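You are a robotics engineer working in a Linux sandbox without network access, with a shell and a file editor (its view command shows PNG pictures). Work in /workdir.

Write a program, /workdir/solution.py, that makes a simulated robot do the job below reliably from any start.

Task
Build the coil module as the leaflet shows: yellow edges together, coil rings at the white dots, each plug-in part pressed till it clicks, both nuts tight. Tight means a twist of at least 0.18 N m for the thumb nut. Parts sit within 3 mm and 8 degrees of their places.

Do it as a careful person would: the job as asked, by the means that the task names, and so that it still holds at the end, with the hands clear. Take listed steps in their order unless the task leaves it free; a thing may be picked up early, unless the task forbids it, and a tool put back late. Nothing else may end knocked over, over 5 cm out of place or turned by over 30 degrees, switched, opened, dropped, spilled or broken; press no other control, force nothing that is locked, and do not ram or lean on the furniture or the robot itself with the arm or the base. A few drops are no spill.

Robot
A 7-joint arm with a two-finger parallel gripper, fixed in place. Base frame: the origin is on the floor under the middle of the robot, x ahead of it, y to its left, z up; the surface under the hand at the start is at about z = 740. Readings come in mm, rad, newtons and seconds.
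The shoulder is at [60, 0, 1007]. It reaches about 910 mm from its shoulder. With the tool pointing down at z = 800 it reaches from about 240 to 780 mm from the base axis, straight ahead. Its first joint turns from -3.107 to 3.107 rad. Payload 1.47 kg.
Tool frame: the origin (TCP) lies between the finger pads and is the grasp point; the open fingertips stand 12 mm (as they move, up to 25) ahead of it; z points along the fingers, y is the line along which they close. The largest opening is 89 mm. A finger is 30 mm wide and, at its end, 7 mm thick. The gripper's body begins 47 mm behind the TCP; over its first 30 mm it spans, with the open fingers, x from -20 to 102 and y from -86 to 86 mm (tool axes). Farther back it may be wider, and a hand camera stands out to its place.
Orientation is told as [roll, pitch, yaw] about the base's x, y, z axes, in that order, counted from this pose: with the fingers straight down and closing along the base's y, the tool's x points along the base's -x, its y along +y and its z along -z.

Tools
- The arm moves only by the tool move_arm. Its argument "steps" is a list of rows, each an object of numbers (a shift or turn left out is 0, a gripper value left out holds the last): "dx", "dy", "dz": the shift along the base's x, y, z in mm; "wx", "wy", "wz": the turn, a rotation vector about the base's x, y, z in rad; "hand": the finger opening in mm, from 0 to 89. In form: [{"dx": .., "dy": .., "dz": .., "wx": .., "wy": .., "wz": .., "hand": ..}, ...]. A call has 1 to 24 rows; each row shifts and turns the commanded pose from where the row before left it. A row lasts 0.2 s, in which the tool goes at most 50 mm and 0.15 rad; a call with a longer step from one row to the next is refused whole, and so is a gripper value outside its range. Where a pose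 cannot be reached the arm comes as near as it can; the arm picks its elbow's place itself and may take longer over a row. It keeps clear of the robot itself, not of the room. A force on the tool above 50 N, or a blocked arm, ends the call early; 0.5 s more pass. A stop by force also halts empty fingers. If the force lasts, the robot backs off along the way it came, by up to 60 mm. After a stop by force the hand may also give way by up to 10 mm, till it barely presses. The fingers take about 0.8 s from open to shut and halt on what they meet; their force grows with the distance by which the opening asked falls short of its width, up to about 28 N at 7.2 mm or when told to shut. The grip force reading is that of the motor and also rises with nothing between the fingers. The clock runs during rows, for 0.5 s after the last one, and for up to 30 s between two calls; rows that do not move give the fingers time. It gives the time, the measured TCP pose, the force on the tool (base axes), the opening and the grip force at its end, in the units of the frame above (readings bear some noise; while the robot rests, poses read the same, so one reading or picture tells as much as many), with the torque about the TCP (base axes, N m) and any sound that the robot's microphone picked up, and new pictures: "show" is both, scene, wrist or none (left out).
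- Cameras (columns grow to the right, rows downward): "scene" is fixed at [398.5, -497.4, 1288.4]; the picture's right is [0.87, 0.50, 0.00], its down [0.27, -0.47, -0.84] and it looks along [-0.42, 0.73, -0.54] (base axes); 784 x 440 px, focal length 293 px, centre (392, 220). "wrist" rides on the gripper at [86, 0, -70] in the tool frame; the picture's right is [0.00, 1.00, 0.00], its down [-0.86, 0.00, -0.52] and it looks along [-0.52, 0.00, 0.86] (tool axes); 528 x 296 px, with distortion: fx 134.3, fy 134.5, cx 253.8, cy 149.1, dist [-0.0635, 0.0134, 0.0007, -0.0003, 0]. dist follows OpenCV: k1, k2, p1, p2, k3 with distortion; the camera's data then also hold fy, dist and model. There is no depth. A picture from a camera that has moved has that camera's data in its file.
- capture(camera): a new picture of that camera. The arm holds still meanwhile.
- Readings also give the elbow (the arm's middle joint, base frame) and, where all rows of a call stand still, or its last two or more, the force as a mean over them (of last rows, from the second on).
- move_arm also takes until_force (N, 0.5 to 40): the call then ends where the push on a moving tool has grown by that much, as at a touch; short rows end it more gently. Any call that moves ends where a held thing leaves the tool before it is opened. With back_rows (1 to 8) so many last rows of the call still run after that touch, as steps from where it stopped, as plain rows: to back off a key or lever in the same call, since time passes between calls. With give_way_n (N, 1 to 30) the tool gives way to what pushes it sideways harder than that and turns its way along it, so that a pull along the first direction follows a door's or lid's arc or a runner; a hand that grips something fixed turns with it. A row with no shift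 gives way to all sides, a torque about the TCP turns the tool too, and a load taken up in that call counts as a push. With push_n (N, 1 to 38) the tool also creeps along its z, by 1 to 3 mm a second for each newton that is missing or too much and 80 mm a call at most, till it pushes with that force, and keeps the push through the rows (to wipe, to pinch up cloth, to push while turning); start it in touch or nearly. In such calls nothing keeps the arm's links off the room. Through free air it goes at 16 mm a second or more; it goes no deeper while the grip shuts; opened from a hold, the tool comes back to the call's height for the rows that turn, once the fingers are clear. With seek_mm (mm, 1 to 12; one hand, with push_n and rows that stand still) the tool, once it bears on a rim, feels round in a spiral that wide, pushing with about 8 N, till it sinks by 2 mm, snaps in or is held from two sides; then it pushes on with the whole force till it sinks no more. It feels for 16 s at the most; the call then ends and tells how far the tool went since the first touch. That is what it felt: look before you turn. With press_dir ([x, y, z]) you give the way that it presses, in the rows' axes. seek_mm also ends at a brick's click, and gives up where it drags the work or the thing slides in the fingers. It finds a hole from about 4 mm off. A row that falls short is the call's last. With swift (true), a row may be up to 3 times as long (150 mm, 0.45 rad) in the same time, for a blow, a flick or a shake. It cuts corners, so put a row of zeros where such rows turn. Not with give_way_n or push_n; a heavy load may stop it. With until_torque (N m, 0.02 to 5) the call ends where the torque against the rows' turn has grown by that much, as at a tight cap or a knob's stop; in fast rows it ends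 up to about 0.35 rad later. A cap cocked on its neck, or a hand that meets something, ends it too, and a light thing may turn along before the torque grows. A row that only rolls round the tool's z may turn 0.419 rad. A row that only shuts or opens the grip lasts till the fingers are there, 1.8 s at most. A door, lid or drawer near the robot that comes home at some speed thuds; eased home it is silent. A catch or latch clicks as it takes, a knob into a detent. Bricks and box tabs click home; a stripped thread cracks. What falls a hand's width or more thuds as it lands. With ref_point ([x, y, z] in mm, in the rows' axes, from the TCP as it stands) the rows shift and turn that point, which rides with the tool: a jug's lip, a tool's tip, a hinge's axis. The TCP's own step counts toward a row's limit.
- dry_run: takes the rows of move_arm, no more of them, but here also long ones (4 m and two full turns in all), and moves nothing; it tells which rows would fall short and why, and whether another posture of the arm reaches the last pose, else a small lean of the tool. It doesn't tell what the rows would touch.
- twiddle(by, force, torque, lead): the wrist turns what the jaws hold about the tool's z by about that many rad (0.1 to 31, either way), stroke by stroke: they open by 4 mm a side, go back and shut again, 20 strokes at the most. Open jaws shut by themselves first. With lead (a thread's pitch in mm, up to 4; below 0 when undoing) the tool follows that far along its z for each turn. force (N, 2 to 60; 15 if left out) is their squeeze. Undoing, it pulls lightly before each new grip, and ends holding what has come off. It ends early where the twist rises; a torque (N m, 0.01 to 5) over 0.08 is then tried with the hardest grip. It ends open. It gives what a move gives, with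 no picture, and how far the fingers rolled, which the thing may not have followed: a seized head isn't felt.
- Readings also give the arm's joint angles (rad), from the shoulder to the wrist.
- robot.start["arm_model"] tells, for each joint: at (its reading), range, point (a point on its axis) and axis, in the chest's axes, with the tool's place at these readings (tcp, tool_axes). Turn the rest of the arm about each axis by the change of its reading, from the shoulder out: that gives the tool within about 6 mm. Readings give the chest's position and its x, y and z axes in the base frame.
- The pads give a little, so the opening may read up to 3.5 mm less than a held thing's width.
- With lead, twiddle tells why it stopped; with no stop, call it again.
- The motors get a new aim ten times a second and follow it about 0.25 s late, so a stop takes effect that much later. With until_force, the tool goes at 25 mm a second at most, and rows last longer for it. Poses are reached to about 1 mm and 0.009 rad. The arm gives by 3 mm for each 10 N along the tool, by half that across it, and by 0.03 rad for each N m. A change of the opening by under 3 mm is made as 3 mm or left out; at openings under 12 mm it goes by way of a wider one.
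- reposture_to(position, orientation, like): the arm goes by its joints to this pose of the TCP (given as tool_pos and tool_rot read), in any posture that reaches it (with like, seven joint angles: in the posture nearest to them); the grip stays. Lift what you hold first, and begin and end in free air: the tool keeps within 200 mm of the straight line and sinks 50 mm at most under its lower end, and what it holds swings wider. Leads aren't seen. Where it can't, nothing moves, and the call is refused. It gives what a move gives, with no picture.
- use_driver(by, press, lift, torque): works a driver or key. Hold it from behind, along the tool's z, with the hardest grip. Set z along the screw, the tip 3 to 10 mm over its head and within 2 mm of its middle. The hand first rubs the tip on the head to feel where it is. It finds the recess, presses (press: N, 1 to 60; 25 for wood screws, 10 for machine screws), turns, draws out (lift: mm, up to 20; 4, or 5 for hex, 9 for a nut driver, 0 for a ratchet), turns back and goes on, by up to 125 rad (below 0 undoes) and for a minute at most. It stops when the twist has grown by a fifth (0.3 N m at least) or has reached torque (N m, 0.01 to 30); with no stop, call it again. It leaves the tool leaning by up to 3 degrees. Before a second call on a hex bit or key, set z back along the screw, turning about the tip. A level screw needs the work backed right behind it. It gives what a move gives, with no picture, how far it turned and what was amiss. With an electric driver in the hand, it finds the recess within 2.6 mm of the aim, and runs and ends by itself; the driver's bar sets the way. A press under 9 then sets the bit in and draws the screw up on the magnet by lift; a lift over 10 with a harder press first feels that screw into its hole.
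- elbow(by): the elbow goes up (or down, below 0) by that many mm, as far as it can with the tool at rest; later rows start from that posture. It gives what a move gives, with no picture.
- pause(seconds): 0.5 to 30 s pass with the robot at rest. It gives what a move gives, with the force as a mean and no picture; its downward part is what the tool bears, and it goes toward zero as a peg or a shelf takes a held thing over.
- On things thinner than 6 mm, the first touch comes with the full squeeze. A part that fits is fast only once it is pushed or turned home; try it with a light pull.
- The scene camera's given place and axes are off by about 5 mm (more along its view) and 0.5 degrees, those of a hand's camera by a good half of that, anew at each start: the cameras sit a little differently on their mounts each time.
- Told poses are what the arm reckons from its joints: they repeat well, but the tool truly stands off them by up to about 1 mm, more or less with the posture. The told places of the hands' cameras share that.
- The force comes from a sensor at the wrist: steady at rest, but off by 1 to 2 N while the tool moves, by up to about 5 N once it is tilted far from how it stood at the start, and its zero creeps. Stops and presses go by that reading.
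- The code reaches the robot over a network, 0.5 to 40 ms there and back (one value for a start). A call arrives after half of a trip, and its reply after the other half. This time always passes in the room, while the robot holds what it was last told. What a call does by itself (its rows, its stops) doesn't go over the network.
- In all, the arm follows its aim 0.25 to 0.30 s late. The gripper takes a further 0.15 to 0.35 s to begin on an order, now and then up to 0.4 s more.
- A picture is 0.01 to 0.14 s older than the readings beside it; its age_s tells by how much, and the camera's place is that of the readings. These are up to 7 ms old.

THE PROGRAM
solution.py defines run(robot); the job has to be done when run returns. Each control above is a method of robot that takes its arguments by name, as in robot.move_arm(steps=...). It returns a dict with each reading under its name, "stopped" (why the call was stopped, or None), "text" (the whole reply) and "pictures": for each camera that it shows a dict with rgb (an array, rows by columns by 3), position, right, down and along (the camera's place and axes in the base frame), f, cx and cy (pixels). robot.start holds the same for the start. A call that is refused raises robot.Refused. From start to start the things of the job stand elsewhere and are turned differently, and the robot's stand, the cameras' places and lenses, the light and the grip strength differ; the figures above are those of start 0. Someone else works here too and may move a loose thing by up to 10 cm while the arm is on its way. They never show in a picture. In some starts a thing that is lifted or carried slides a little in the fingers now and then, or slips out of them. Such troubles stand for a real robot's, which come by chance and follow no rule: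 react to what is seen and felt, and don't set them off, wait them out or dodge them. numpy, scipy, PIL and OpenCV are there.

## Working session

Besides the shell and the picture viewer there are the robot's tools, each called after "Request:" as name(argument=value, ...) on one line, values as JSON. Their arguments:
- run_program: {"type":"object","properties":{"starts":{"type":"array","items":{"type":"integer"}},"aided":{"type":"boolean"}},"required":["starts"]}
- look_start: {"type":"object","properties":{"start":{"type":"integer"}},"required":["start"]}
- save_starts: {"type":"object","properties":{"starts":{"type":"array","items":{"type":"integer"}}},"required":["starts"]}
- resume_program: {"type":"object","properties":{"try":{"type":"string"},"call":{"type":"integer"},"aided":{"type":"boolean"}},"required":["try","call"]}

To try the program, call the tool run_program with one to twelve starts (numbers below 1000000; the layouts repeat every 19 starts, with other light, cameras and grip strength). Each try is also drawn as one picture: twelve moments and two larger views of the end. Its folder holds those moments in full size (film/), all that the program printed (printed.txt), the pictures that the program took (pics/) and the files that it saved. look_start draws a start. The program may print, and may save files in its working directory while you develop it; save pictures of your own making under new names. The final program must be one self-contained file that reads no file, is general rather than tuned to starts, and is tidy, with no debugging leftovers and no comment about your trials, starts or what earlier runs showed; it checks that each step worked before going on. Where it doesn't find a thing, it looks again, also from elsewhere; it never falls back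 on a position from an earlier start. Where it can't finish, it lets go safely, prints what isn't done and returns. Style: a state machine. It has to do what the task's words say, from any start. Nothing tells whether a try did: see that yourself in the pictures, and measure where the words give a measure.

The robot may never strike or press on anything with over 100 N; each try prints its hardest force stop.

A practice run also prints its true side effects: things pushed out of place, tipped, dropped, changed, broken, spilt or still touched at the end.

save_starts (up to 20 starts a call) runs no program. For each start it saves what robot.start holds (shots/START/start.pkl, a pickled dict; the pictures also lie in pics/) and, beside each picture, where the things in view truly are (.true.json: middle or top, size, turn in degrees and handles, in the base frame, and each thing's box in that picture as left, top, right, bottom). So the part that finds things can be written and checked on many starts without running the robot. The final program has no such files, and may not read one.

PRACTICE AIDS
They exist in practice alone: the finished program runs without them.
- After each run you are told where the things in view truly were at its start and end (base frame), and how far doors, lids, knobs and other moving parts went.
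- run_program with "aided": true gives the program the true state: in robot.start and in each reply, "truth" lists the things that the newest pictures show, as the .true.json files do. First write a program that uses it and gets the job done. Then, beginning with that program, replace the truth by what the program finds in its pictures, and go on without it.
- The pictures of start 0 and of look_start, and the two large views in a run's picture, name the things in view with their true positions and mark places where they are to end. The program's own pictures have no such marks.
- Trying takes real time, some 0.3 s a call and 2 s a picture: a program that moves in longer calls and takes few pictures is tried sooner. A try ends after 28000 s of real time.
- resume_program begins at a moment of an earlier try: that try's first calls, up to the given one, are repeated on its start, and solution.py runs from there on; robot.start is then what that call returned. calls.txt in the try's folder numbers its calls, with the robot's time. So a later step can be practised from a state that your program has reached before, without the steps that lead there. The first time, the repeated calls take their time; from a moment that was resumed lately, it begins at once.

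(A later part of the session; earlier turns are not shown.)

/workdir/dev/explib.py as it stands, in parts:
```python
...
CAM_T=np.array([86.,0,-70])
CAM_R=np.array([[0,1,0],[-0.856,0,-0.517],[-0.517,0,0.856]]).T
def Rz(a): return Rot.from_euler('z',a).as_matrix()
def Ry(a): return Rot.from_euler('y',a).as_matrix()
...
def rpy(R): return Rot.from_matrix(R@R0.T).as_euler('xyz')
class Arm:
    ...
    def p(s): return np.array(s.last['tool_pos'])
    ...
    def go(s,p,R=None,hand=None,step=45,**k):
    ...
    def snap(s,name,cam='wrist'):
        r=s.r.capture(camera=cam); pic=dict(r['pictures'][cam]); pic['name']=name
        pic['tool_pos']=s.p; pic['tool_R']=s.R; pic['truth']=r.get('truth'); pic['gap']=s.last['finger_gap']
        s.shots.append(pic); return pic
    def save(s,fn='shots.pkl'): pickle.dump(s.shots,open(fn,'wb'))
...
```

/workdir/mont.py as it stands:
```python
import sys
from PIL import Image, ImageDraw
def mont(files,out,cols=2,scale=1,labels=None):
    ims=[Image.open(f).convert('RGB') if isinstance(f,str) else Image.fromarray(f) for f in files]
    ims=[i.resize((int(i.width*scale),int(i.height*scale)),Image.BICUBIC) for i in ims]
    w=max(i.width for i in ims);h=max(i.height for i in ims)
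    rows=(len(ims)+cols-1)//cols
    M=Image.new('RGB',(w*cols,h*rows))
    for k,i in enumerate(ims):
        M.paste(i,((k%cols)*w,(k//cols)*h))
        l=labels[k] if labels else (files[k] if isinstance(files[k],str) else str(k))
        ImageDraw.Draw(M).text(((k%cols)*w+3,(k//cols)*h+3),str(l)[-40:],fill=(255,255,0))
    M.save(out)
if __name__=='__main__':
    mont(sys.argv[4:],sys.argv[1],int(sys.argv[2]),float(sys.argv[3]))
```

View /workdir/runs/003_start0/film.png

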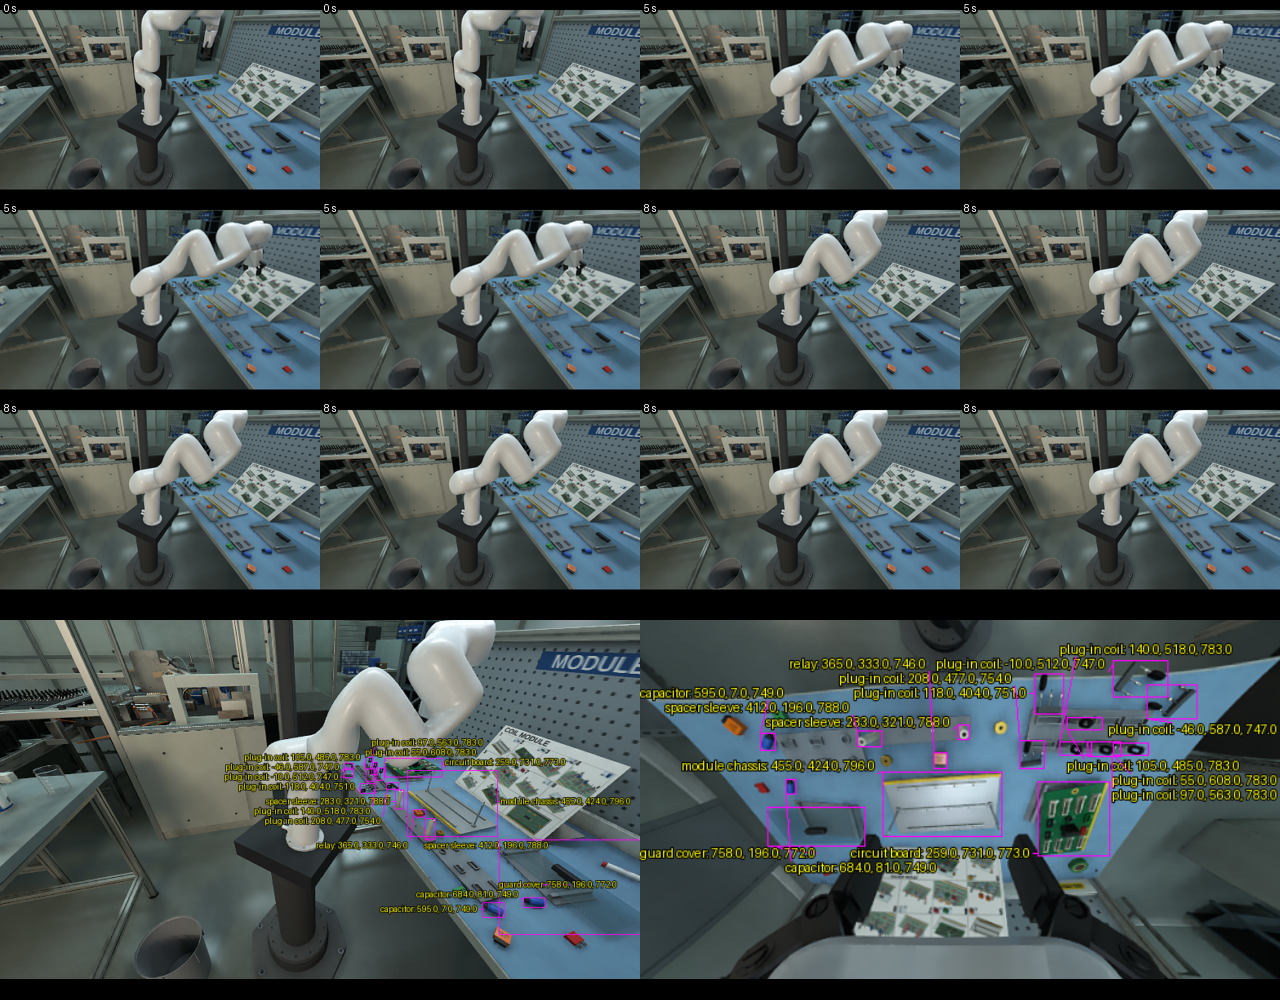

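View /workdir/v/a.png

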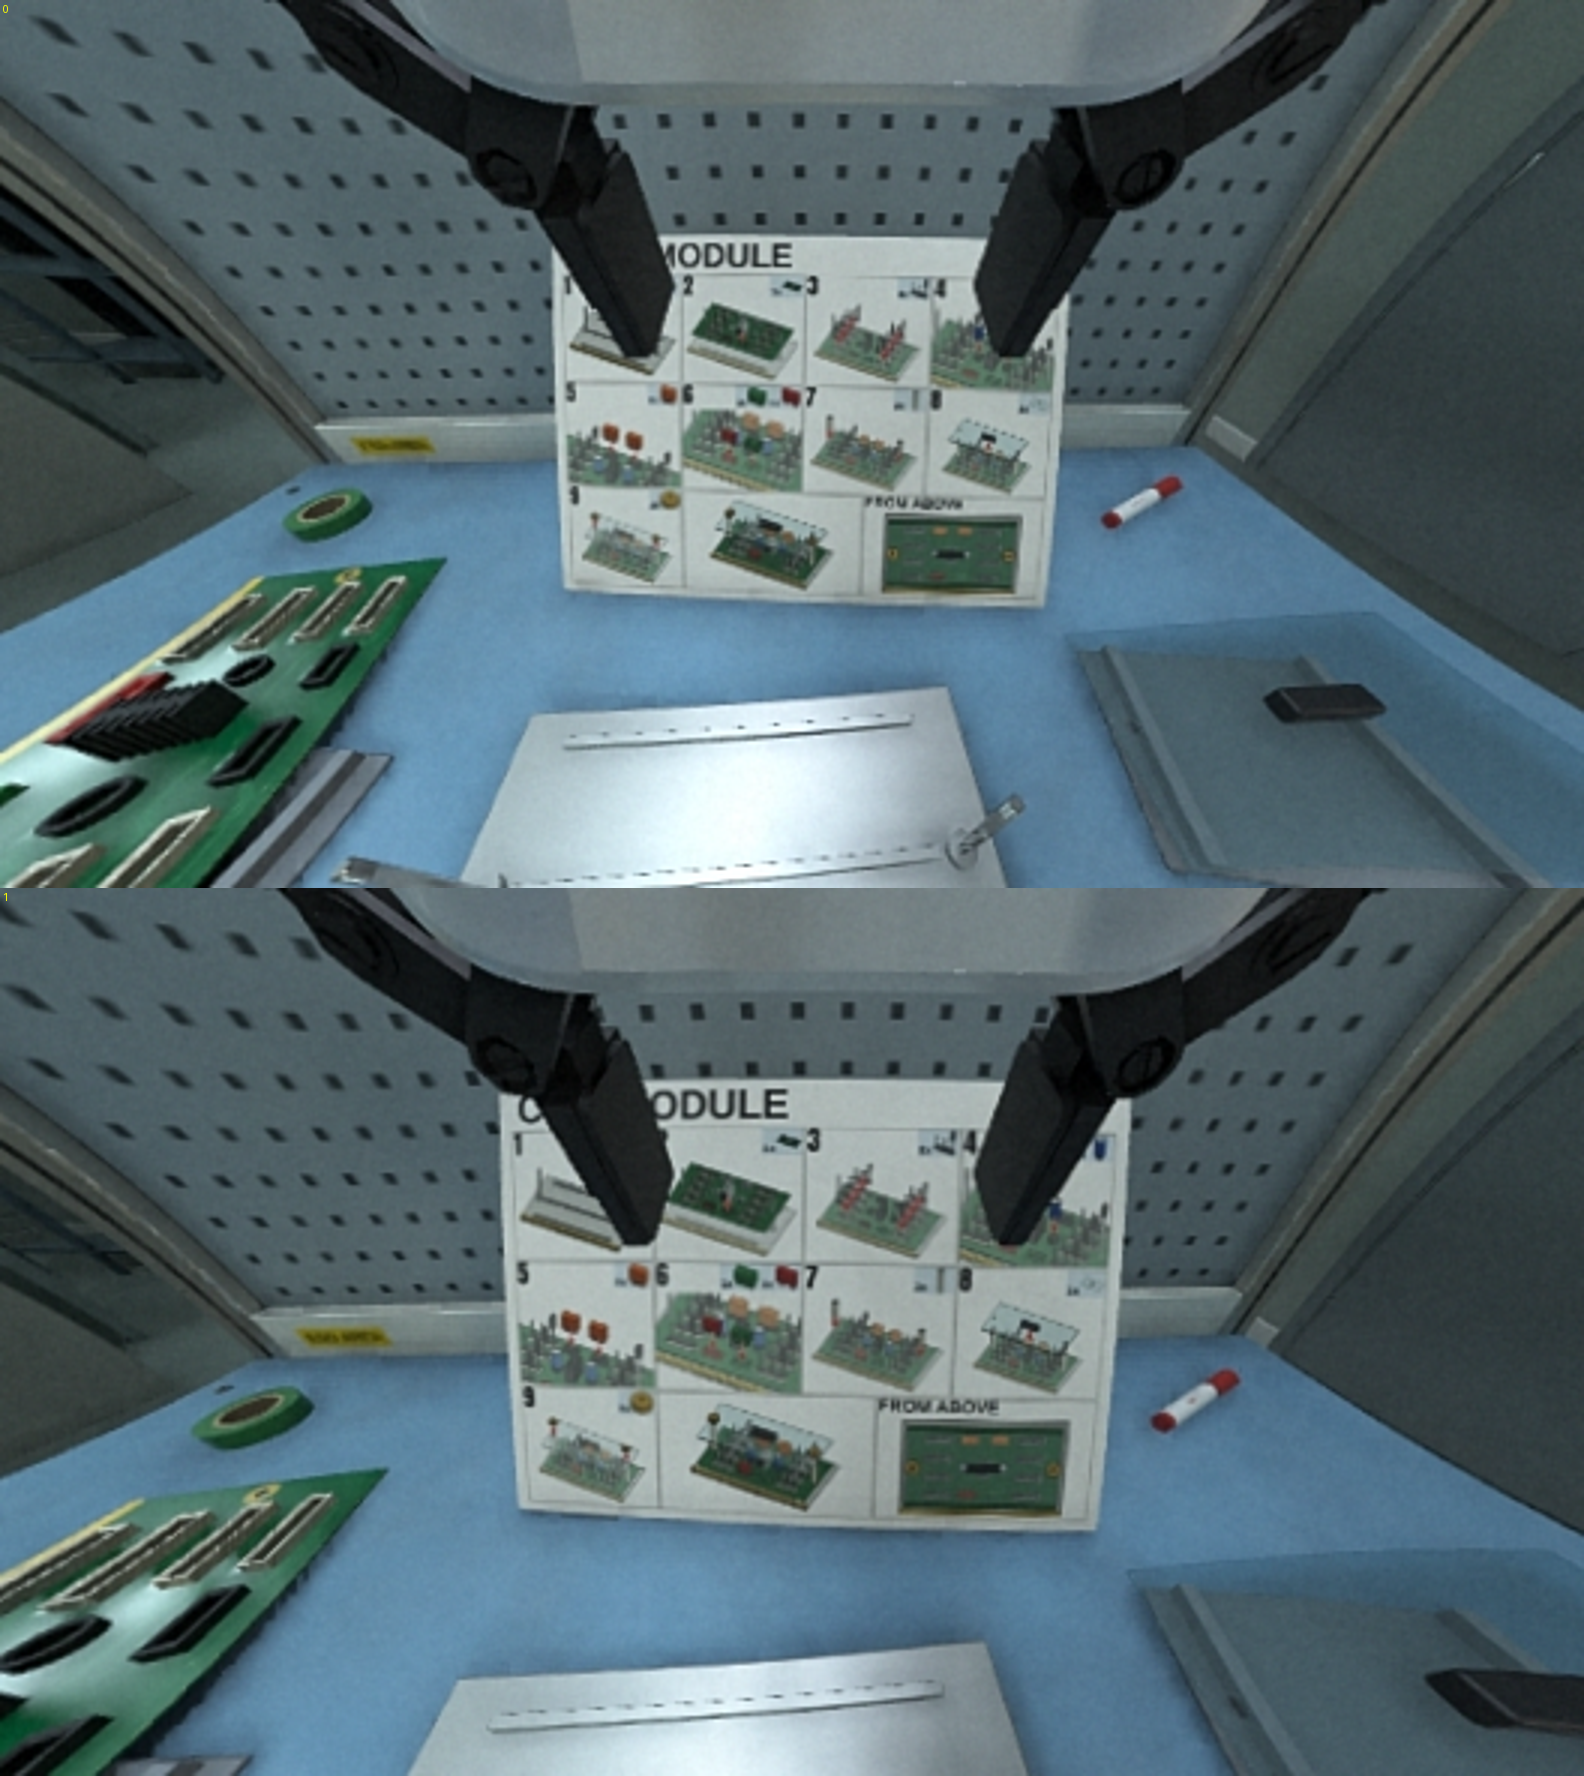

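```bash
cd /workdir && cat >> dev/explib.py <<'E'
class Kin:
    def __init__(s,start):
        m=start['arm_model']; s.q0=np.array(m['at']); s.lim=np.array(m['range'])
        s.pt=np.array(m['point'],float)+np.array(start['chest position']); s.ax=np.array(m['axis'],float)
        s.ax/=np.linalg.norm(s.ax,axis=1)[:,None]
        s.tcp=np.array(m['tcp'])+np.array(start['chest position']); s.Rt=Rot.from_matrix(np.array(m['tool_axes']).T).as_matrix()
    def fk(s,q):
        R=np.eye(3);t=np.zeros(3);P=[];A=[]
        for i in range(7):
            P.append(R@s.pt[i]+t);A.append(R@s.ax[i])
            Ri=Rot.from_rotvec(s.ax[i]*(q[i]-s.q0[i])).as_matrix()
            t=t+R@(s.pt[i]-Ri@s.pt[i]);R=R@Ri
        return R@s.tcp+t,R@s.Rt,np.array(P),np.array(A)
    def ik(s,p,R,q,it=80):
        q=np.array(q,float)
        for k in range(it):
            pp,RR,P,A=s.fk(q)
            e=np.r_[(p-pp)/300,Rot.from_matrix(R@RR.T).as_rotvec()]
            J=np.r_[np.cross(A,pp-P).T/300,A.T]
            Ji=J.T@np.linalg.inv(J@J.T+1e-3*np.eye(6))
            n=np.zeros(7);n[2]=-0.3*q[2]
            dq=Ji@e+(np.eye(7)-Ji@J)@n
            m=np.abs(dq).max()
            if m>0.4:dq*=0.4/m
            q=np.clip(q+dq,s.lim[:,0]+0.03,s.lim[:,1]-0.03)
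            if m<1e-4:break
        return q,np.linalg.norm(e)
    def best(s,p,R):
        b=None
        for j7 in (0,-2,2):
          for j5,j6 in ((0,1.3),(0,-.5),(1.5,1.),(-1.5,1.)):
            q,e=s.ik(np.array(p),R,[math.atan2(p[1],p[0]-60),0.2,0,1.4,j5,j6,j7])
            c=e*1000+abs(q[2])+0.3*abs(q[4])
            if b is None or c<b[0]:b=(c,q,e)
        return b[1],b[2]
def camR(heading,elev,flip=False):
    al=np.array([math.cos(heading)*math.cos(elev),math.sin(heading)*math.cos(elev),-math.sin(elev)])
    ri=np.array([-math.sin(heading),math.cos(heading),0])*(-1 if flip else 1); dn=np.cross(al,ri)
    return Rot.from_matrix(np.array([ri,dn,al]).T@CAM_R.T).as_matrix(),al
E
cat > dev/cam.py <<'E'
import numpy as np, cv2
def project(pic,P):
    d=np.asarray(P,float)-pic['position']
    z=d@pic['along'];x=d@pic['right']/z;y=d@pic['down']/z
    if 'dist' in pic:
        k1,k2,p1,p2,k3=pic['dist'];r2=x*x+y*y;g=1+k1*r2+k2*r2*r2+k3*r2**3
        x,y=x*g+2*p1*x*y+p2*(r2+2*x*x),y*g+p1*(r2+2*y*y)+2*p2*x*y
    return np.stack([x*pic['f']+pic['cx'],y*pic.get('fy',pic['f'])+pic['cy']],-1)
def ray(pic,uv):
    uv=np.asarray(uv,float)
    xd=(uv[...,0]-pic['cx'])/pic['f'];yd=(uv[...,1]-pic['cy'])/pic.get('fy',pic['f'])
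    x,y=xd,yd
    if 'dist' in pic:
        k1,k2,p1,p2,k3=pic['dist']
        for _ in range(20):
            r2=x*x+y*y;g=1+k1*r2+k2*r2*r2+k3*r2**3
            x,y=(xd-2*p1*x*y-p2*(r2+2*x*x))/g,(yd-p1*(r2+2*y*y)-2*p2*x*y)/g
    return pic['along']+x[...,None]*pic['right']+y[...,None]*pic['down']
def hit(pic,uv,z):
    r=ray(pic,uv);return pic['position']+r*((z-pic['position'][2])/r[...,2])[...,None]
def tri(obs):
    A=np.zeros((3,3));b=np.zeros(3)
    for pic,uv in obs:
        r=ray(pic,uv);r/=np.linalg.norm(r);M=np.eye(3)-np.outer(r,r);A+=M;b+=M@pic['position']
    return np.linalg.solve(A,b)
def rectify(pic,o,ex,ey,w,h,res):
    """image of plane o+ex*x+ey*y; x in +-w/2 to the right, y in +-h/2 up"""
    xs=np.arange(-w/2,w/2,res)+res/2;ys=-(np.arange(-h/2,h/2,res)+res/2)
    P=np.asarray(o,float)+xs[None,:,None]*np.asarray(ex)+ys[:,None,None]*np.asarray(ey)
    uv=project(pic,P).astype(np.float32)
    return cv2.remap(pic['rgb'],uv[...,0],uv[...,1],cv2.INTER_CUBIC)
E
python3 - <<'E'
import pickle,numpy as np,sys
sys.path.insert(0,'dev')
from cam import *
s=pickle.load(open('runs/003_start0/shots.pkl','rb'))
d=pickle.load(open('shots/0/start.pkl','rb'))
sc=d['pictures']['scene']
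def f(u,v):return (527-u/3,295-v/3)
for n,a,b,c in [('BL',(562,588),(518,1508),(558,202)),('BR',(1044,606),(1097,1529),(661,274)),('TR',(1075,238),(1131,1081),(771,177)),('TL',(550,236),(499,1079),(615,128))]:
    print(n,tri([(s[0],f(*a)),(s[1],f(b[0],b[1]-888)),(sc,c)]))
E
```

```text
BL [462.27582439 690.6424608  730.36261763]
BR [733.8101567  356.18511951 748.38249746]
TR [ 838.64685747  451.00192166 1010.98286684]
TL [ 561.4863188   725.93516995 1014.36711596]
```

```bash
cd /workdir && cat >> dev/explib.py <<'E'
def look(a,K,target,dist,heading,elev,name,flip=True,repost=False,via=0):
    R,al=camR(heading,elev,flip)
    p=np.array(target)-al*dist-R@CAM_T
    if repost:
        q,e=K.best(p+[0,0,via],R); print(name,q.round(2),e)
        a.last=a.r.reposture_to(position=list(p+[0,0,via]),orientation=list(rpy(R)),like=list(q))
    a.go(p,R); return a.snap(name)
E
cat dev/explib.py > solution.py; cat >> solution.py <<'E'
def run(robot):
    a=Arm(robot);K=Kin(robot.start)
    BL=np.array([466,668,745.]);BR=np.array([734,356,748.]);TL=np.array([561,726,1014.]);TR=np.array([839,451,1011.])
    h=math.radians(43)
    def L(u,v): return (BL*(1-u)+BR*u)*(1-v)+(TL*(1-u)+TR*u)*v
    first=True
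    for v,el,d in((0.75,50,150),(0.45,55,145),(0.17,70,150)):
        us=[0.14,0.38,0.62,0.86]
        if v==0.45: us=us[::-1]
        for u in us:
            look(a,K,L(u,v),d,h,math.radians(el),'leaf',repost=first,via=60);first=False
    a.go(a.p+[-50,-50,200])
    a.save()
E
```

```text
(no output)
```

Request:
run_program(starts=[0])

```text
start 0: the program ran to its end; ended at 23 s after 26 calls; force stops 0; side effects: none; picture: runs/004_start0/film.png
truly, at the start (base frame, mm): module chassis middle [455.0, 424.0, 796.0], turned -43.0 degrees; circuit board middle [259.0, 731.0, 773.0], turned -123.0 degrees; spacer sleeve middle [283.0, 321.0, 788.0], turned -44.0 degrees; spacer sleeve middle [412.0, 196.0, 788.0], turned -44.0 degrees; guard cover middle [758.0, 196.0, 772.0], turned 135.0 degrees; plug-in coil middle [-46.0, 587.0, 747.0], turned 23.0 degrees; plug-in coil middle [-10.0, 512.0, 747.0], turned -159.0 degrees; plug-in coil middle [105.0, 485.0, 783.0], turned -47.0 degrees; plug-in coil middle [118.0, 404.0, 751.0], turned -46.0 degrees; plug-in coil middle [55.0, 608.0, 783.0], turned -47.0 degrees; plug-in coil middle [97.0, 563.0, 783.0], turned -47.0 degrees; plug-in coil middle [140.0, 518.0, 783.0], turned -47.0 degrees; plug-in coil middle [208.0, 477.0, 754.0], turned -39.0 degrees; capacitor middle [684.0, 81.0, 749.0], turned -162.0 degrees; capacitor middle [595.0, 7.0, 749.0], turned 176.0 degrees; relay middle [365.0, 333.0, 746.0], turned -49.0 degrees
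truly, at the end (base frame, mm): module chassis middle [455.0, 425.0, 796.0], turned -43.0 degrees; circuit board middle [259.0, 731.0, 773.0], turned -123.0 degrees; spacer sleeve middle [283.0, 321.0, 788.0], turned -44.0 degrees; spacer sleeve middle [412.0, 196.0, 788.0], turned -44.0 degrees; guard cover middle [758.0, 196.0, 772.0], turned 135.0 degrees; plug-in coil middle [-46.0, 587.0, 747.0], turned 23.0 degrees; plug-in coil middle [-10.0, 512.0, 747.0], turned -159.0 degrees; plug-in coil middle [105.0, 485.0, 783.0], turned -47.0 degrees; plug-in coil middle [118.0, 404.0, 751.0], turned -46.0 degrees; plug-in coil middle [55.0, 608.0, 783.0], turned -47.0 degrees; plug-in coil middle [97.0, 563.0, 783.0], turned -47.0 degrees; plug-in coil middle [140.0, 518.0, 783.0], turned -47.0 degrees; plug-in coil middle [208.0, 477.0, 754.0], turned -39.0 degrees; capacitor middle [684.0, 81.0, 749.0], turned -162.0 degrees; capacitor middle [595.0, 7.0, 749.0], turned 176.0 degrees; relay middle [365.0, 333.0, 746.0], turned -49.0 degrees
leaf [ 1.09  0.75 -0.    1.47  0.85 -0.44 -0.69] 1.1887974501360835e-06
short [-2.23946198  2.04654701  1.00101685] time: 15.2
tool_pos: [505.2, 618.0, 878.9]
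tool_rot: [-0.004, 1.159, -2.393]
contact_force: [0.1, -0.2, 0.1]
moment: [-0.01, 0.02, 0.04]
finger_gap: 88.9
finger_force: 0.0
joint angles: [0.967, 0.915, 0.192, 1.6, 0.628, -0.649, -0.532]
elbow: [201.1, 222.8, 1144.9]
joints allow a turn about the tool's z of: [5.411, -5.934]
chest position: [-0.2, 0.2, 1006.9]
chest axes: [[1.0, 0.0001, 0.0], [-0.0001, 1.0, 0.0], [0.0, 0.0, 1.0]]
```

```bash
cd /workdir; python3 - <<'E'
import pickle,numpy as np
from mont import mont
s=pickle.load(open('runs/004_start0/shots.pkl','rb'))
o=[0,1,2,3,7,6,5,4,8,9,10,11]
mont([s[i]['rgb'][70:215,175:335] for i in o],'v/a.png',4,3)
E
```

```text
(no output)
```

View /workdir/v/a.png

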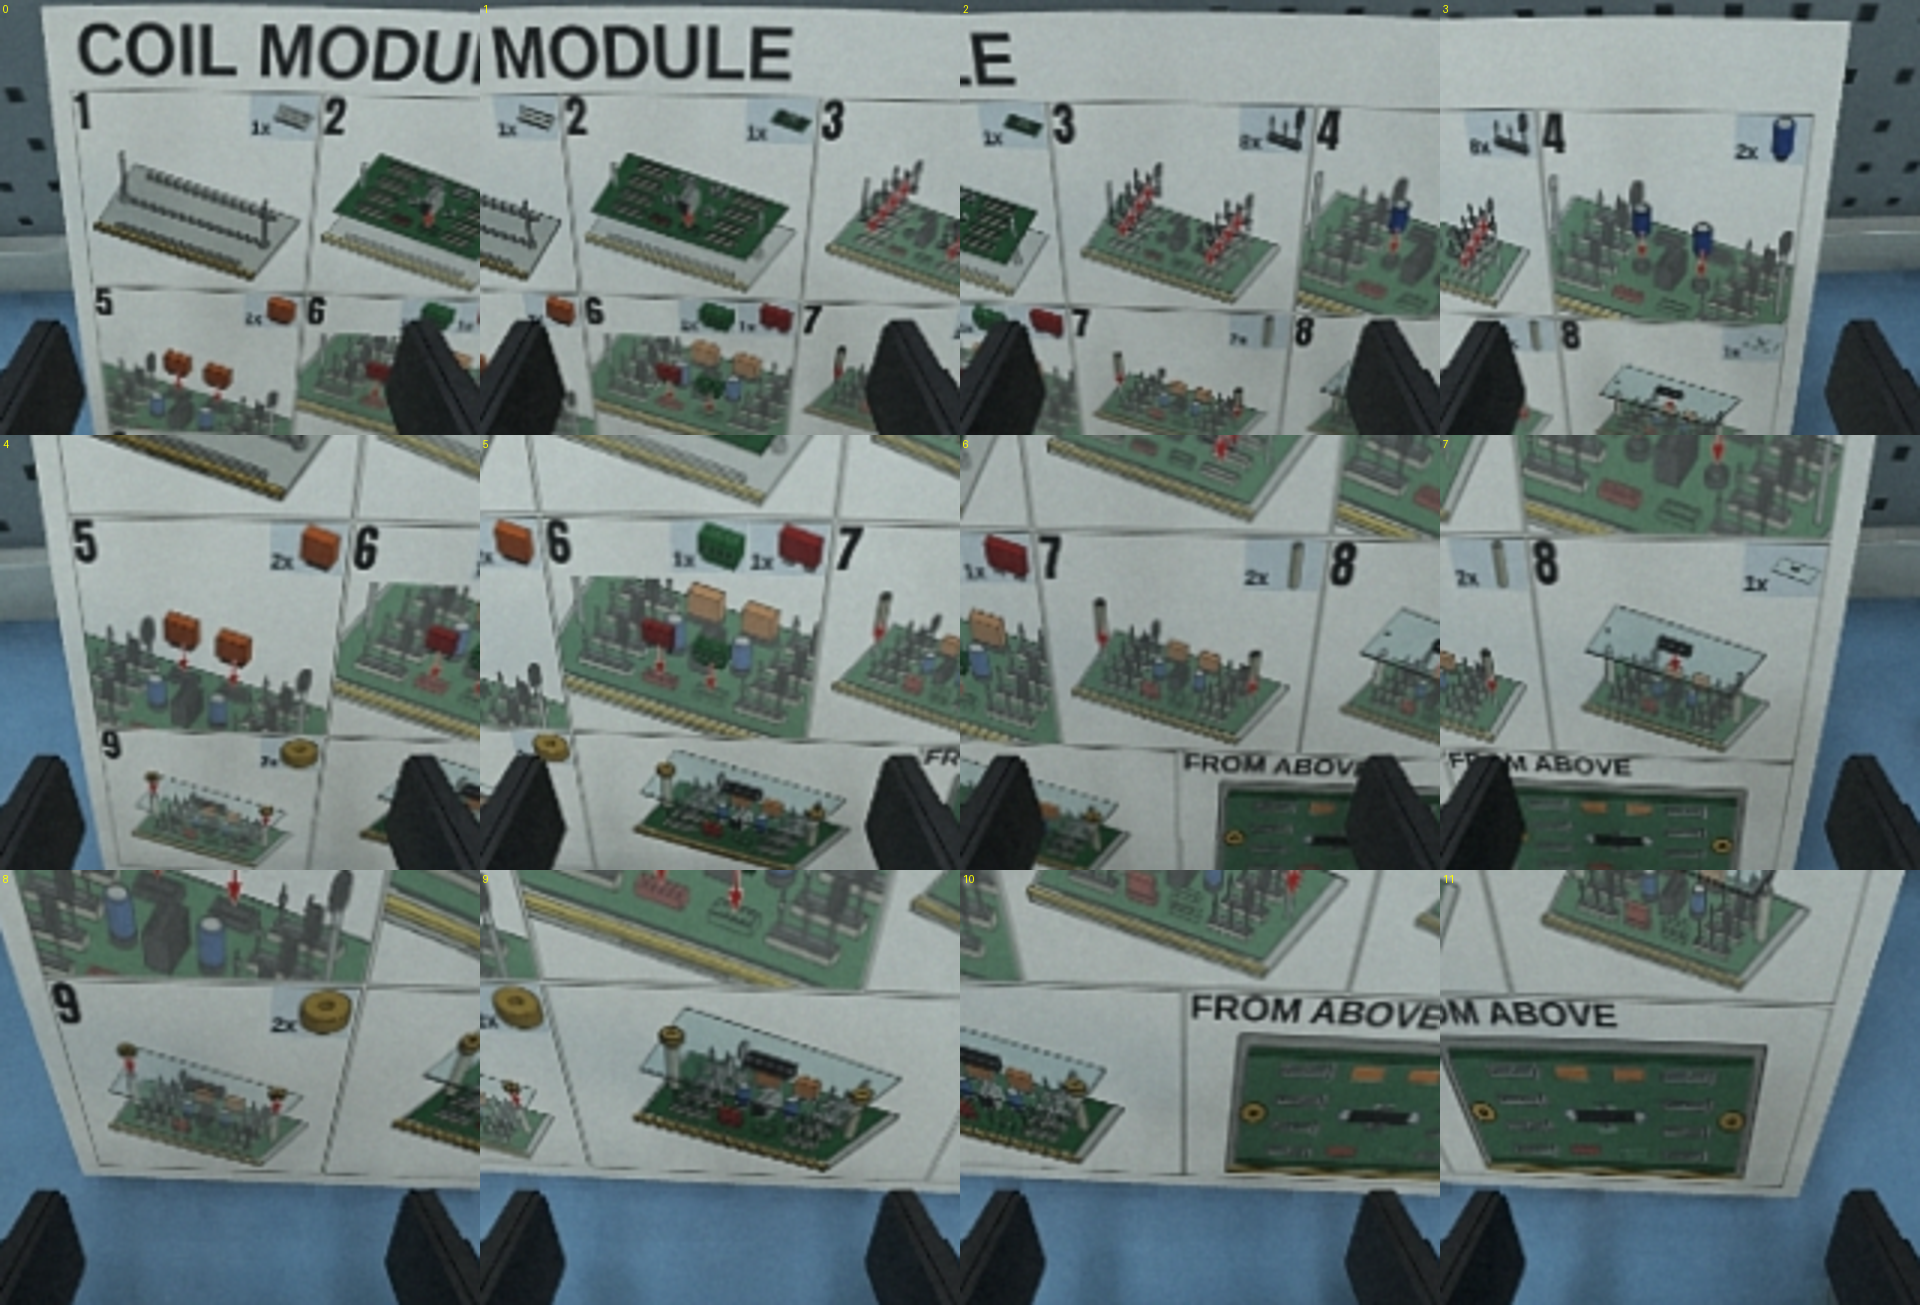

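```bash
cd /workdir && cat >> dev/explib.py <<'E'
def tiltR(yaw,tilt):
    """yaw: direction of tool x (camera side) in base; tilt>0 lowers the camera side"""
    return Rz(yaw)@Ry(tilt)@np.diag([1.,-1,-1])
def orbit(a,K,name,c,ztcp,yaws,tilt=0.0,off=45,zup=900):
    for y in yaws:
        y=math.radians(y)
        R=tiltR(y,tilt); p=np.array([c[0]-off*math.cos(y),c[1]-off*math.sin(y),ztcp])
        if a.p[2]<zup-5: a.go([a.p[0],a.p[1],zup])
        up=[p[0],p[1],zup]
        w=Rot.from_matrix(R@a.R.T).as_rotvec()
        if np.linalg.norm(w)>1.7:
            q,e=K.best(np.array(up),R)
            try: a.last=a.r.reposture_to(position=list(up),orientation=list(rpy(R)),like=list(q))
            except Exception as ex: print(ex)
        a.go(up,R); a.go(p,R); a.snap(name)
E
cat dev/explib.py > solution.py; cat >> solution.py <<'E'
def run(robot):
    a=Arm(robot);K=Kin(robot.start)
    a.go([330,330,1000])
    orbit(a,K,'board',(259,731),835,[-30,33,100,147],zup=920)
    orbit(a,K,'coilrack',(100,540),845,[133,43,-47],zup=920)
    orbit(a,K,'coilA',(118,404),790,[-47,43],off=60,zup=920)
    orbit(a,K,'coilB',(-10,512),790,[43,110,170],zup=920)
    orbit(a,K,'nut',(235,395),785,[43,-20],zup=920)
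    orbit(a,K,'relay',(365,333),785,[43,-47],zup=920)
    orbit(a,K,'sleeve',(283,321),850,[-47,43],zup=920)
    orbit(a,K,'chassis',(455,424),880,[43,-47,120],zup=920)
    orbit(a,K,'tray',(560,90),785,[43,-47,-100],zup=920)
    orbit(a,K,'cap',(600,0),785,[-47,43],zup=920)
    orbit(a,K,'fuse',(700,-20),785,[-47,43],zup=920)
    orbit(a,K,'cover',(758,196),830,[43,-47,110],zup=920)
    a.save()
E
```

```text
(no output)
```

Request:
run_program(starts=[0])

```text
start 0: the program ran to its end; ended at 153 s after 128 calls; force stops 1, the hardest at 50 N; side effects: none; picture: runs/005_start0/film.png
truly, at the start (base frame, mm): module chassis middle [455.0, 424.0, 796.0], turned -43.0 degrees; circuit board middle [259.0, 731.0, 773.0], turned -123.0 degrees; spacer sleeve middle [283.0, 321.0, 788.0], turned -44.0 degrees; spacer sleeve middle [412.0, 196.0, 788.0], turned -44.0 degrees; guard cover middle [758.0, 196.0, 772.0], turned 135.0 degrees; plug-in coil middle [-46.0, 587.0, 747.0], turned 23.0 degrees; plug-in coil middle [-10.0, 512.0, 747.0], turned -159.0 degrees; plug-in coil middle [105.0, 485.0, 783.0], turned -47.0 degrees; plug-in coil middle [118.0, 404.0, 751.0], turned -46.0 degrees; plug-in coil middle [55.0, 608.0, 783.0], turned -47.0 degrees; plug-in coil middle [97.0, 563.0, 783.0], turned -47.0 degrees; plug-in coil middle [140.0, 518.0, 783.0], turned -47.0 degrees; plug-in coil middle [208.0, 477.0, 754.0], turned -39.0 degrees; capacitor middle [684.0, 81.0, 749.0], turned -162.0 degrees; capacitor middle [595.0, 7.0, 749.0], turned 176.0 degrees; relay middle [365.0, 333.0, 746.0], turned -49.0 degrees
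truly, at the end (base frame, mm): module chassis middle [455.0, 424.0, 796.0], turned -43.0 degrees; circuit board middle [259.0, 731.0, 773.0], turned -123.0 degrees; spacer sleeve middle [284.0, 322.0, 788.0], turned -54.0 degrees; spacer sleeve middle [412.0, 196.0, 788.0], turned -44.0 degrees; guard cover middle [758.0, 196.0, 772.0], turned 135.0 degrees; plug-in coil middle [-10.0, 512.0, 747.0], turned -159.0 degrees; plug-in coil middle [105.0, 485.0, 783.0], turned -47.0 degrees; plug-in coil middle [118.0, 404.0, 751.0], turned -46.0 degrees; plug-in coil middle [140.0, 518.0, 783.0], turned -47.0 degrees; plug-in coil middle [208.0, 477.0, 754.0], turned -39.0 degrees; capacitor middle [684.0, 81.0, 749.0], turned -162.0 degrees; capacitor middle [595.0, 7.0, 749.0], turned 176.0 degrees; relay middle [365.0, 333.0, 746.0], turned -49.0 degrees; relay middle [611.0, -62.0, 746.0], turned 166.0 degrees; blade fuse middle [753.0, 16.0, 744.0], turned -131.0 degrees; terminal plug middle [525.0, 20.0, 747.0], turned -133.0 degrees
re from after the stop); the commanded pose is now the measured one
short [ 0.4199016  1.7187779 38.8      ] time: 35.0
tool_pos: [77.5, 449.6, 828.8]
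tool_rot: [0.0, 0.011, 2.323]
contact_force: [0.1, -0.7, 3.4]
moment: [0.18, -0.16, 0.01]
finger_gap: 89.1
finger_force: 0.5
joint angles: [0.29, 0.518, 1.29, 2.25, -0.682, 0.869, 2.847]
elbow: [196.9, 93.9, 1253.8]
joints allow a turn about the tool's z of: [0.524, -6.283]
chest position: [-0.1, -0.0, 1006.9]
chest axes: [[1.0, 0.0, 0.0], [0.0, 1.0, 0.0001], [0.0, -0.0001, 1.0]]
stops so far: 1, the hardest at 50 N
stopped in row 3: the force on the tool passed its limit at 50 N (the readings are from after the stop); the commanded pose is now the measured one
short [2.0899262  0.08908343 2.2       ] time: 146.8
tool_pos: [729.4, 229.0, 832.2]
tool_rot: [0.0, 0.003, 2.321]
contact_force: [0.0, -0.1, -0.1]
moment: [0.03, -0.01, 0.0]
finger_gap: 88.9
finger_force: 0.1
joint angles: [0.415, 1.065, -0.197, 0.808, 0.176, 1.279, 1.087]
elbow: [322.1, 104.0, 1104.0]
joints allow a turn about the tool's z of: [2.094, -4.363]
chest position: [-0.1, 0.1, 1006.9]
chest axes: [[1.0, 0.0, 0.0], [0.0, 1.0, 0.0], [0.0, 0.0, 1.0]]
stops so far: 1, the hardest at 50 N
it found no way there; nothing moved
short [-46.19090645  74.28616794  -0.4       ] time: 150.1
tool_pos: [727.2, 228.0, 919.6]
tool_rot: [-0.004, -0.004, 2.321]
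contact_force: [0.0, 0.0, 0.0]
moment: [0.01, -0.02, 0.01]
finger_gap: 88.9
finger_force: 0.0
joint angles: [0.321, 1.101, 0.03, 0.48, -0.021, 1.557, 1.154]
elbow: [329.9, 91.0, 1093.0]
out of reach, approached as far as the arm can: row 1 (row 1: the arm is stretched; short by 5.0 mm and 0.14 rad)
joints allow a turn about the tool's z of: [1.92, -4.189]
chest position: [-0.1, 0.1, 1006.9]
chest axes: [[1.0, 0.0, 0.0], [0.0, 1.0, 0.0], [0.0, 0.0, 1.0]]
stops so far: 1, the hardest at 50 N
short [-18.69090645  25.48616794  30.9       ] time: 153.4
tool_pos: [754.7, 179.2, 860.9]
tool_rot: [-0.003, 0.005, -2.178]
contact_force: [0.0, -0.2, -0.1]
moment: [0.04, 0.0, 0.01]
finger_gap: 88.9
finger_force: 0.0
joint angles: [0.232, 1.26, 0.101, 0.361, -0.089, 1.52, -0.696]
elbow: [346.1, 73.1, 1047.0]
out of reach, approached as far as the arm can: row 14 (row 14: the arm is stretched; short by 7.0 mm and 0.14 rad)
joints allow a turn about the tool's z of: [3.84, -2.443]
chest position: [-0.1, 0.1, 1006.9]
chest axes: [[1.0, 0.0, 0.0], [0.0, 1.0, 0.0], [0.0, 0.0, 1.0]]
stops so far: 1, the hardest at 50 N
```

```bash
cd /workdir; head -c 1500 runs/005_start0/printed.txt; python3 - <<'E'
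import pickle,numpy as np
from mont import mont
s=pickle.load(open('runs/005_start0/shots.pkl','rb'))
print([(i,x['name']) for i,x in enumerate(s)])
for k in range(0,len(s),4):
    mont([x['rgb'][:215,110:400] for x in s[k:k+4]],f'v/a{k//4}.png',2,3.3,labels=[f"{i} {x['name']}" for i,x in list(enumerate(s))[k:k+4]])
E
```

```text
it found no way there; nothing moved
short [  39.17114317 -148.9          28.3       ] time: 5.4
tool_pos: [259.2, 604.6, 948.3]
tool_rot: [0.0, -0.005, 1.693]
contact_force: [-0.6, 0.4, 0.3]
moment: [-0.05, -0.05, 0.02]
finger_gap: 88.9
finger_force: 0.1
joint angles: [0.557, 1.274, 1.703, 1.175, -1.342, 1.798, -3.056]
elbow: [269.1, 191.0, 1098.9]
out of reach, approached as far as the arm can: row 13 (row 13: joint 7 at its end (1 is at the shoulder); short by 16.0 mm and 0.087 rad)
joints allow a turn about the tool's z of: [6.283, 0.0]
chest position: [-0.1, 0.1, 1006.9]
chest axes: [[1.0, -0.0002, 0.0001], [0.0002, 1.0, -0.0001], [-0.0001, 0.0001, 1.0]]
short [  37.97114317 -147.1         112.1       ] time: 6.1
tool_pos: [258.0, 606.4, 947.1]
tool_rot: [0.0, -0.005, 1.709]
contact_force: [0.1, -0.2, -0.1]
moment: [0.03, 0.01, 0.0]
finger_gap: 88.9
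finger_force: 0.0
joint angles: [0.583, 1.358, 1.82, 1.162, -1.47, 1.876, -3.061]
elbow: [269.1, 198.1, 1080.8]
out of reach, approached as far as the arm can: row 1 (row 1: joint 7 at its end (1 is at the shoulder); short by 25.0 mm and 0.122 rad)
joints allow a turn about the tool's z of: [6.109, 0.0]
chest position: [-0.1, 0.1, 1006.9]
chest axes: [[1.0, 0.0, 0.0], [0.0, 1.0, 0.0], [0.0, 0.0, 1.0]]
it found no way there; nothing moved
short [  37.24017556 -100.09124342   26.9       ] time: 7.7
tool_pos: [258.5, 606.4, 946.9]
tool_rot: [-0.002, -0.004, 1.709]
contact_force: [-0.1, -0.2, 0.1]
moment: [0.02, -0.02, 0.01]
fing[(0, 'board'), (1, 'board'), (2, 'board'), (3, 'board'), (4, 'coilrack'), (5, 'coilrack'), (6, 'coilrack'), (7, 'coilA'), (8, 'coilA'), (9, 'coilB'), (10, 'coilB'), (11, 'coilB'), (12, 'nut'), (13, 'nut'), (14, 'relay'), (15, 'relay'), (16, 'sleeve'), (17, 'sleeve'), (18, 'chassis'), (19, 'chassis'), (20, 'chassis'), (21, 'tray'), (22, 'tray'), (23, 'tray'), (24, 'cap'), (25, 'cap'), (26, 'fuse'), (27, 'fuse'), (28, 'cover'), (29, 'cover'), (30, 'cover')]
```

View /workdir/v/a0.png

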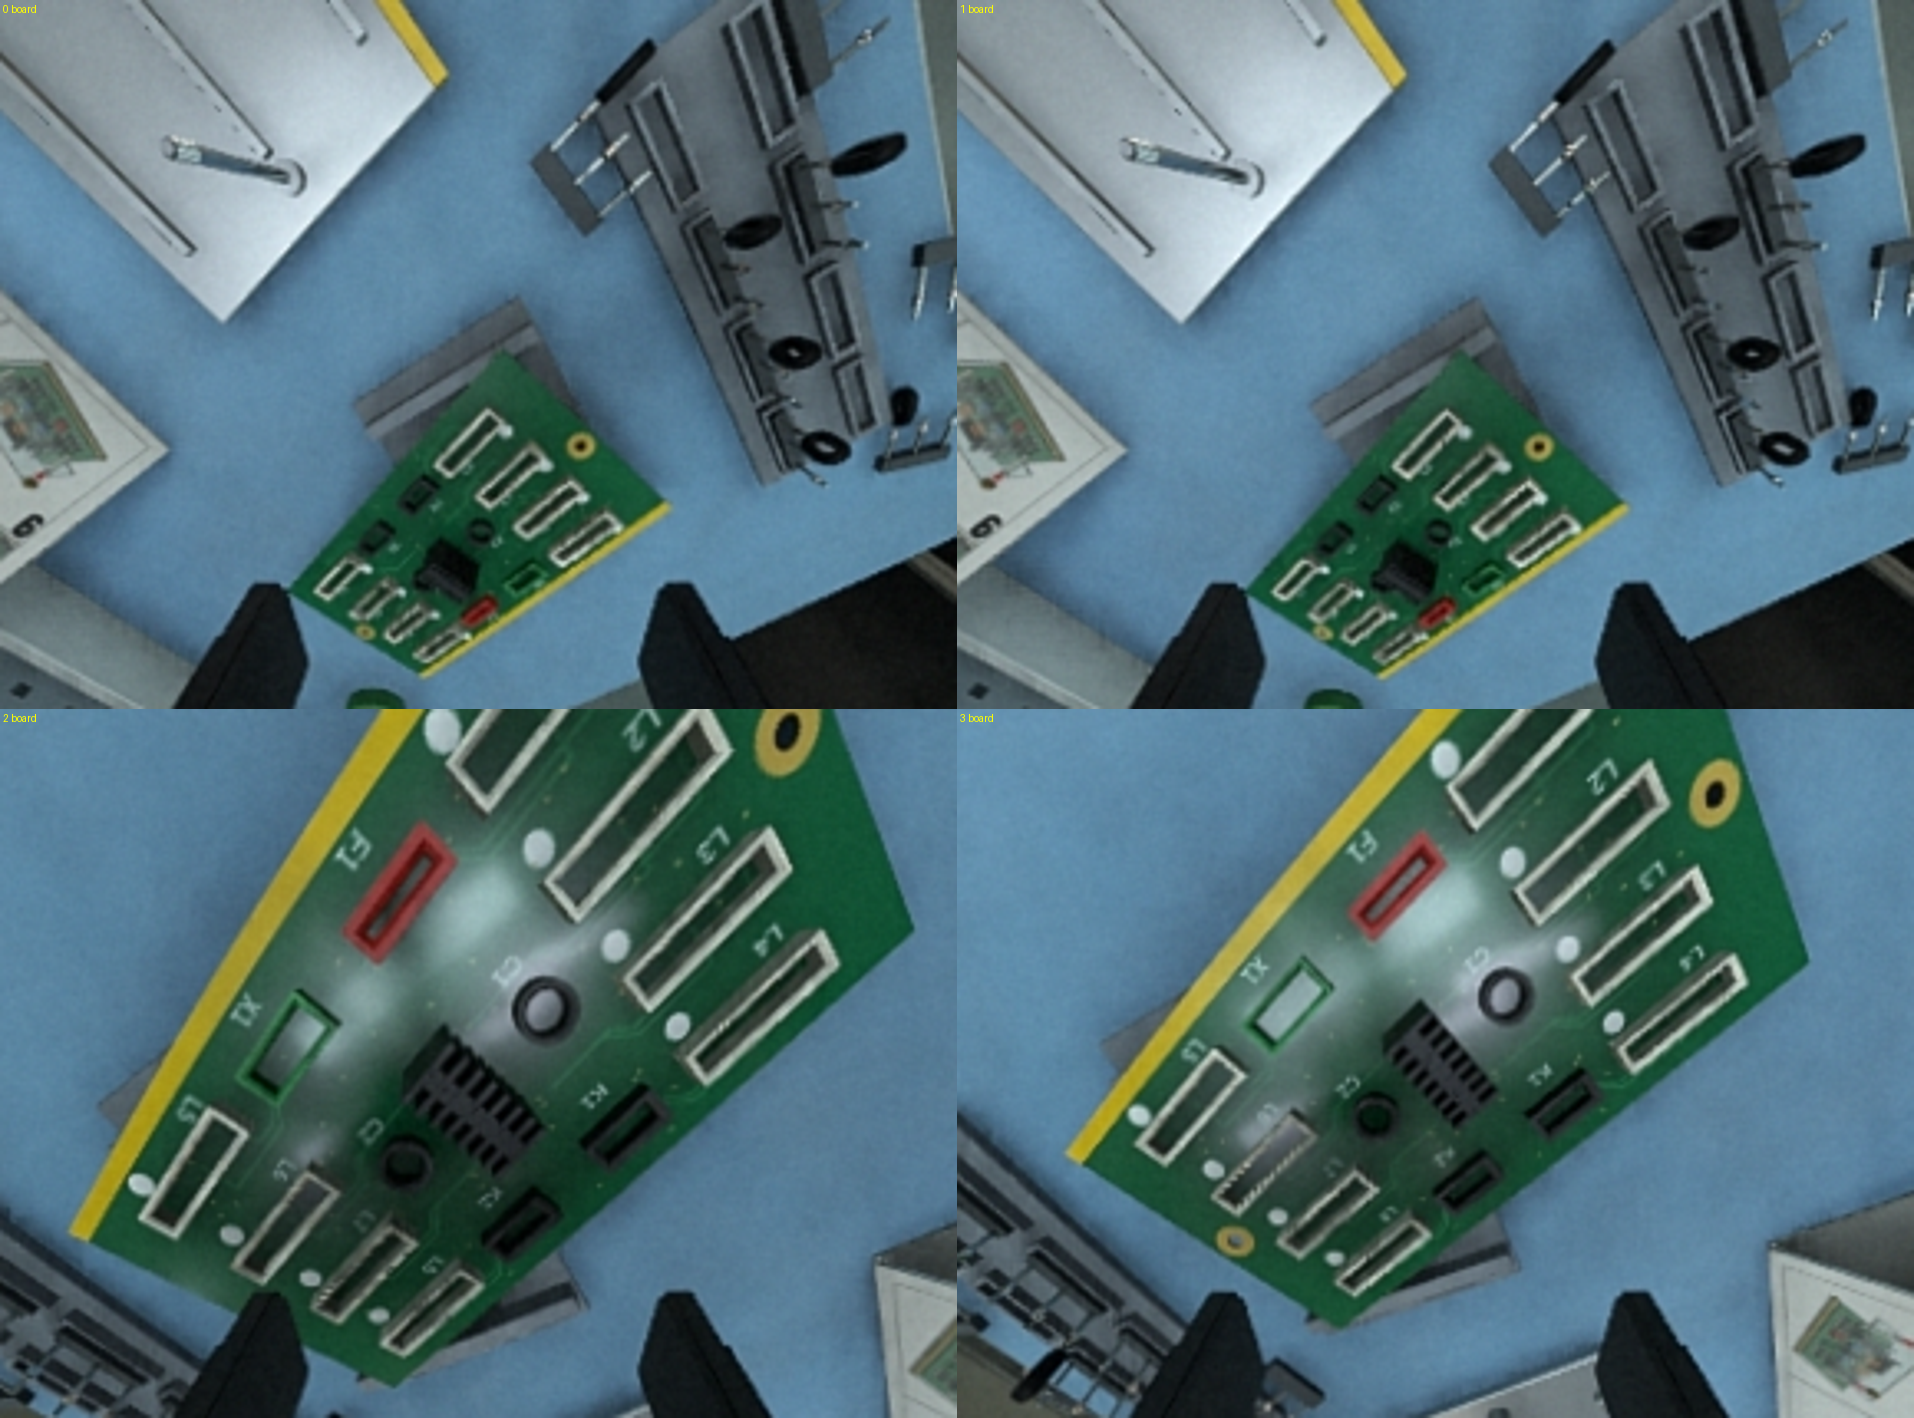

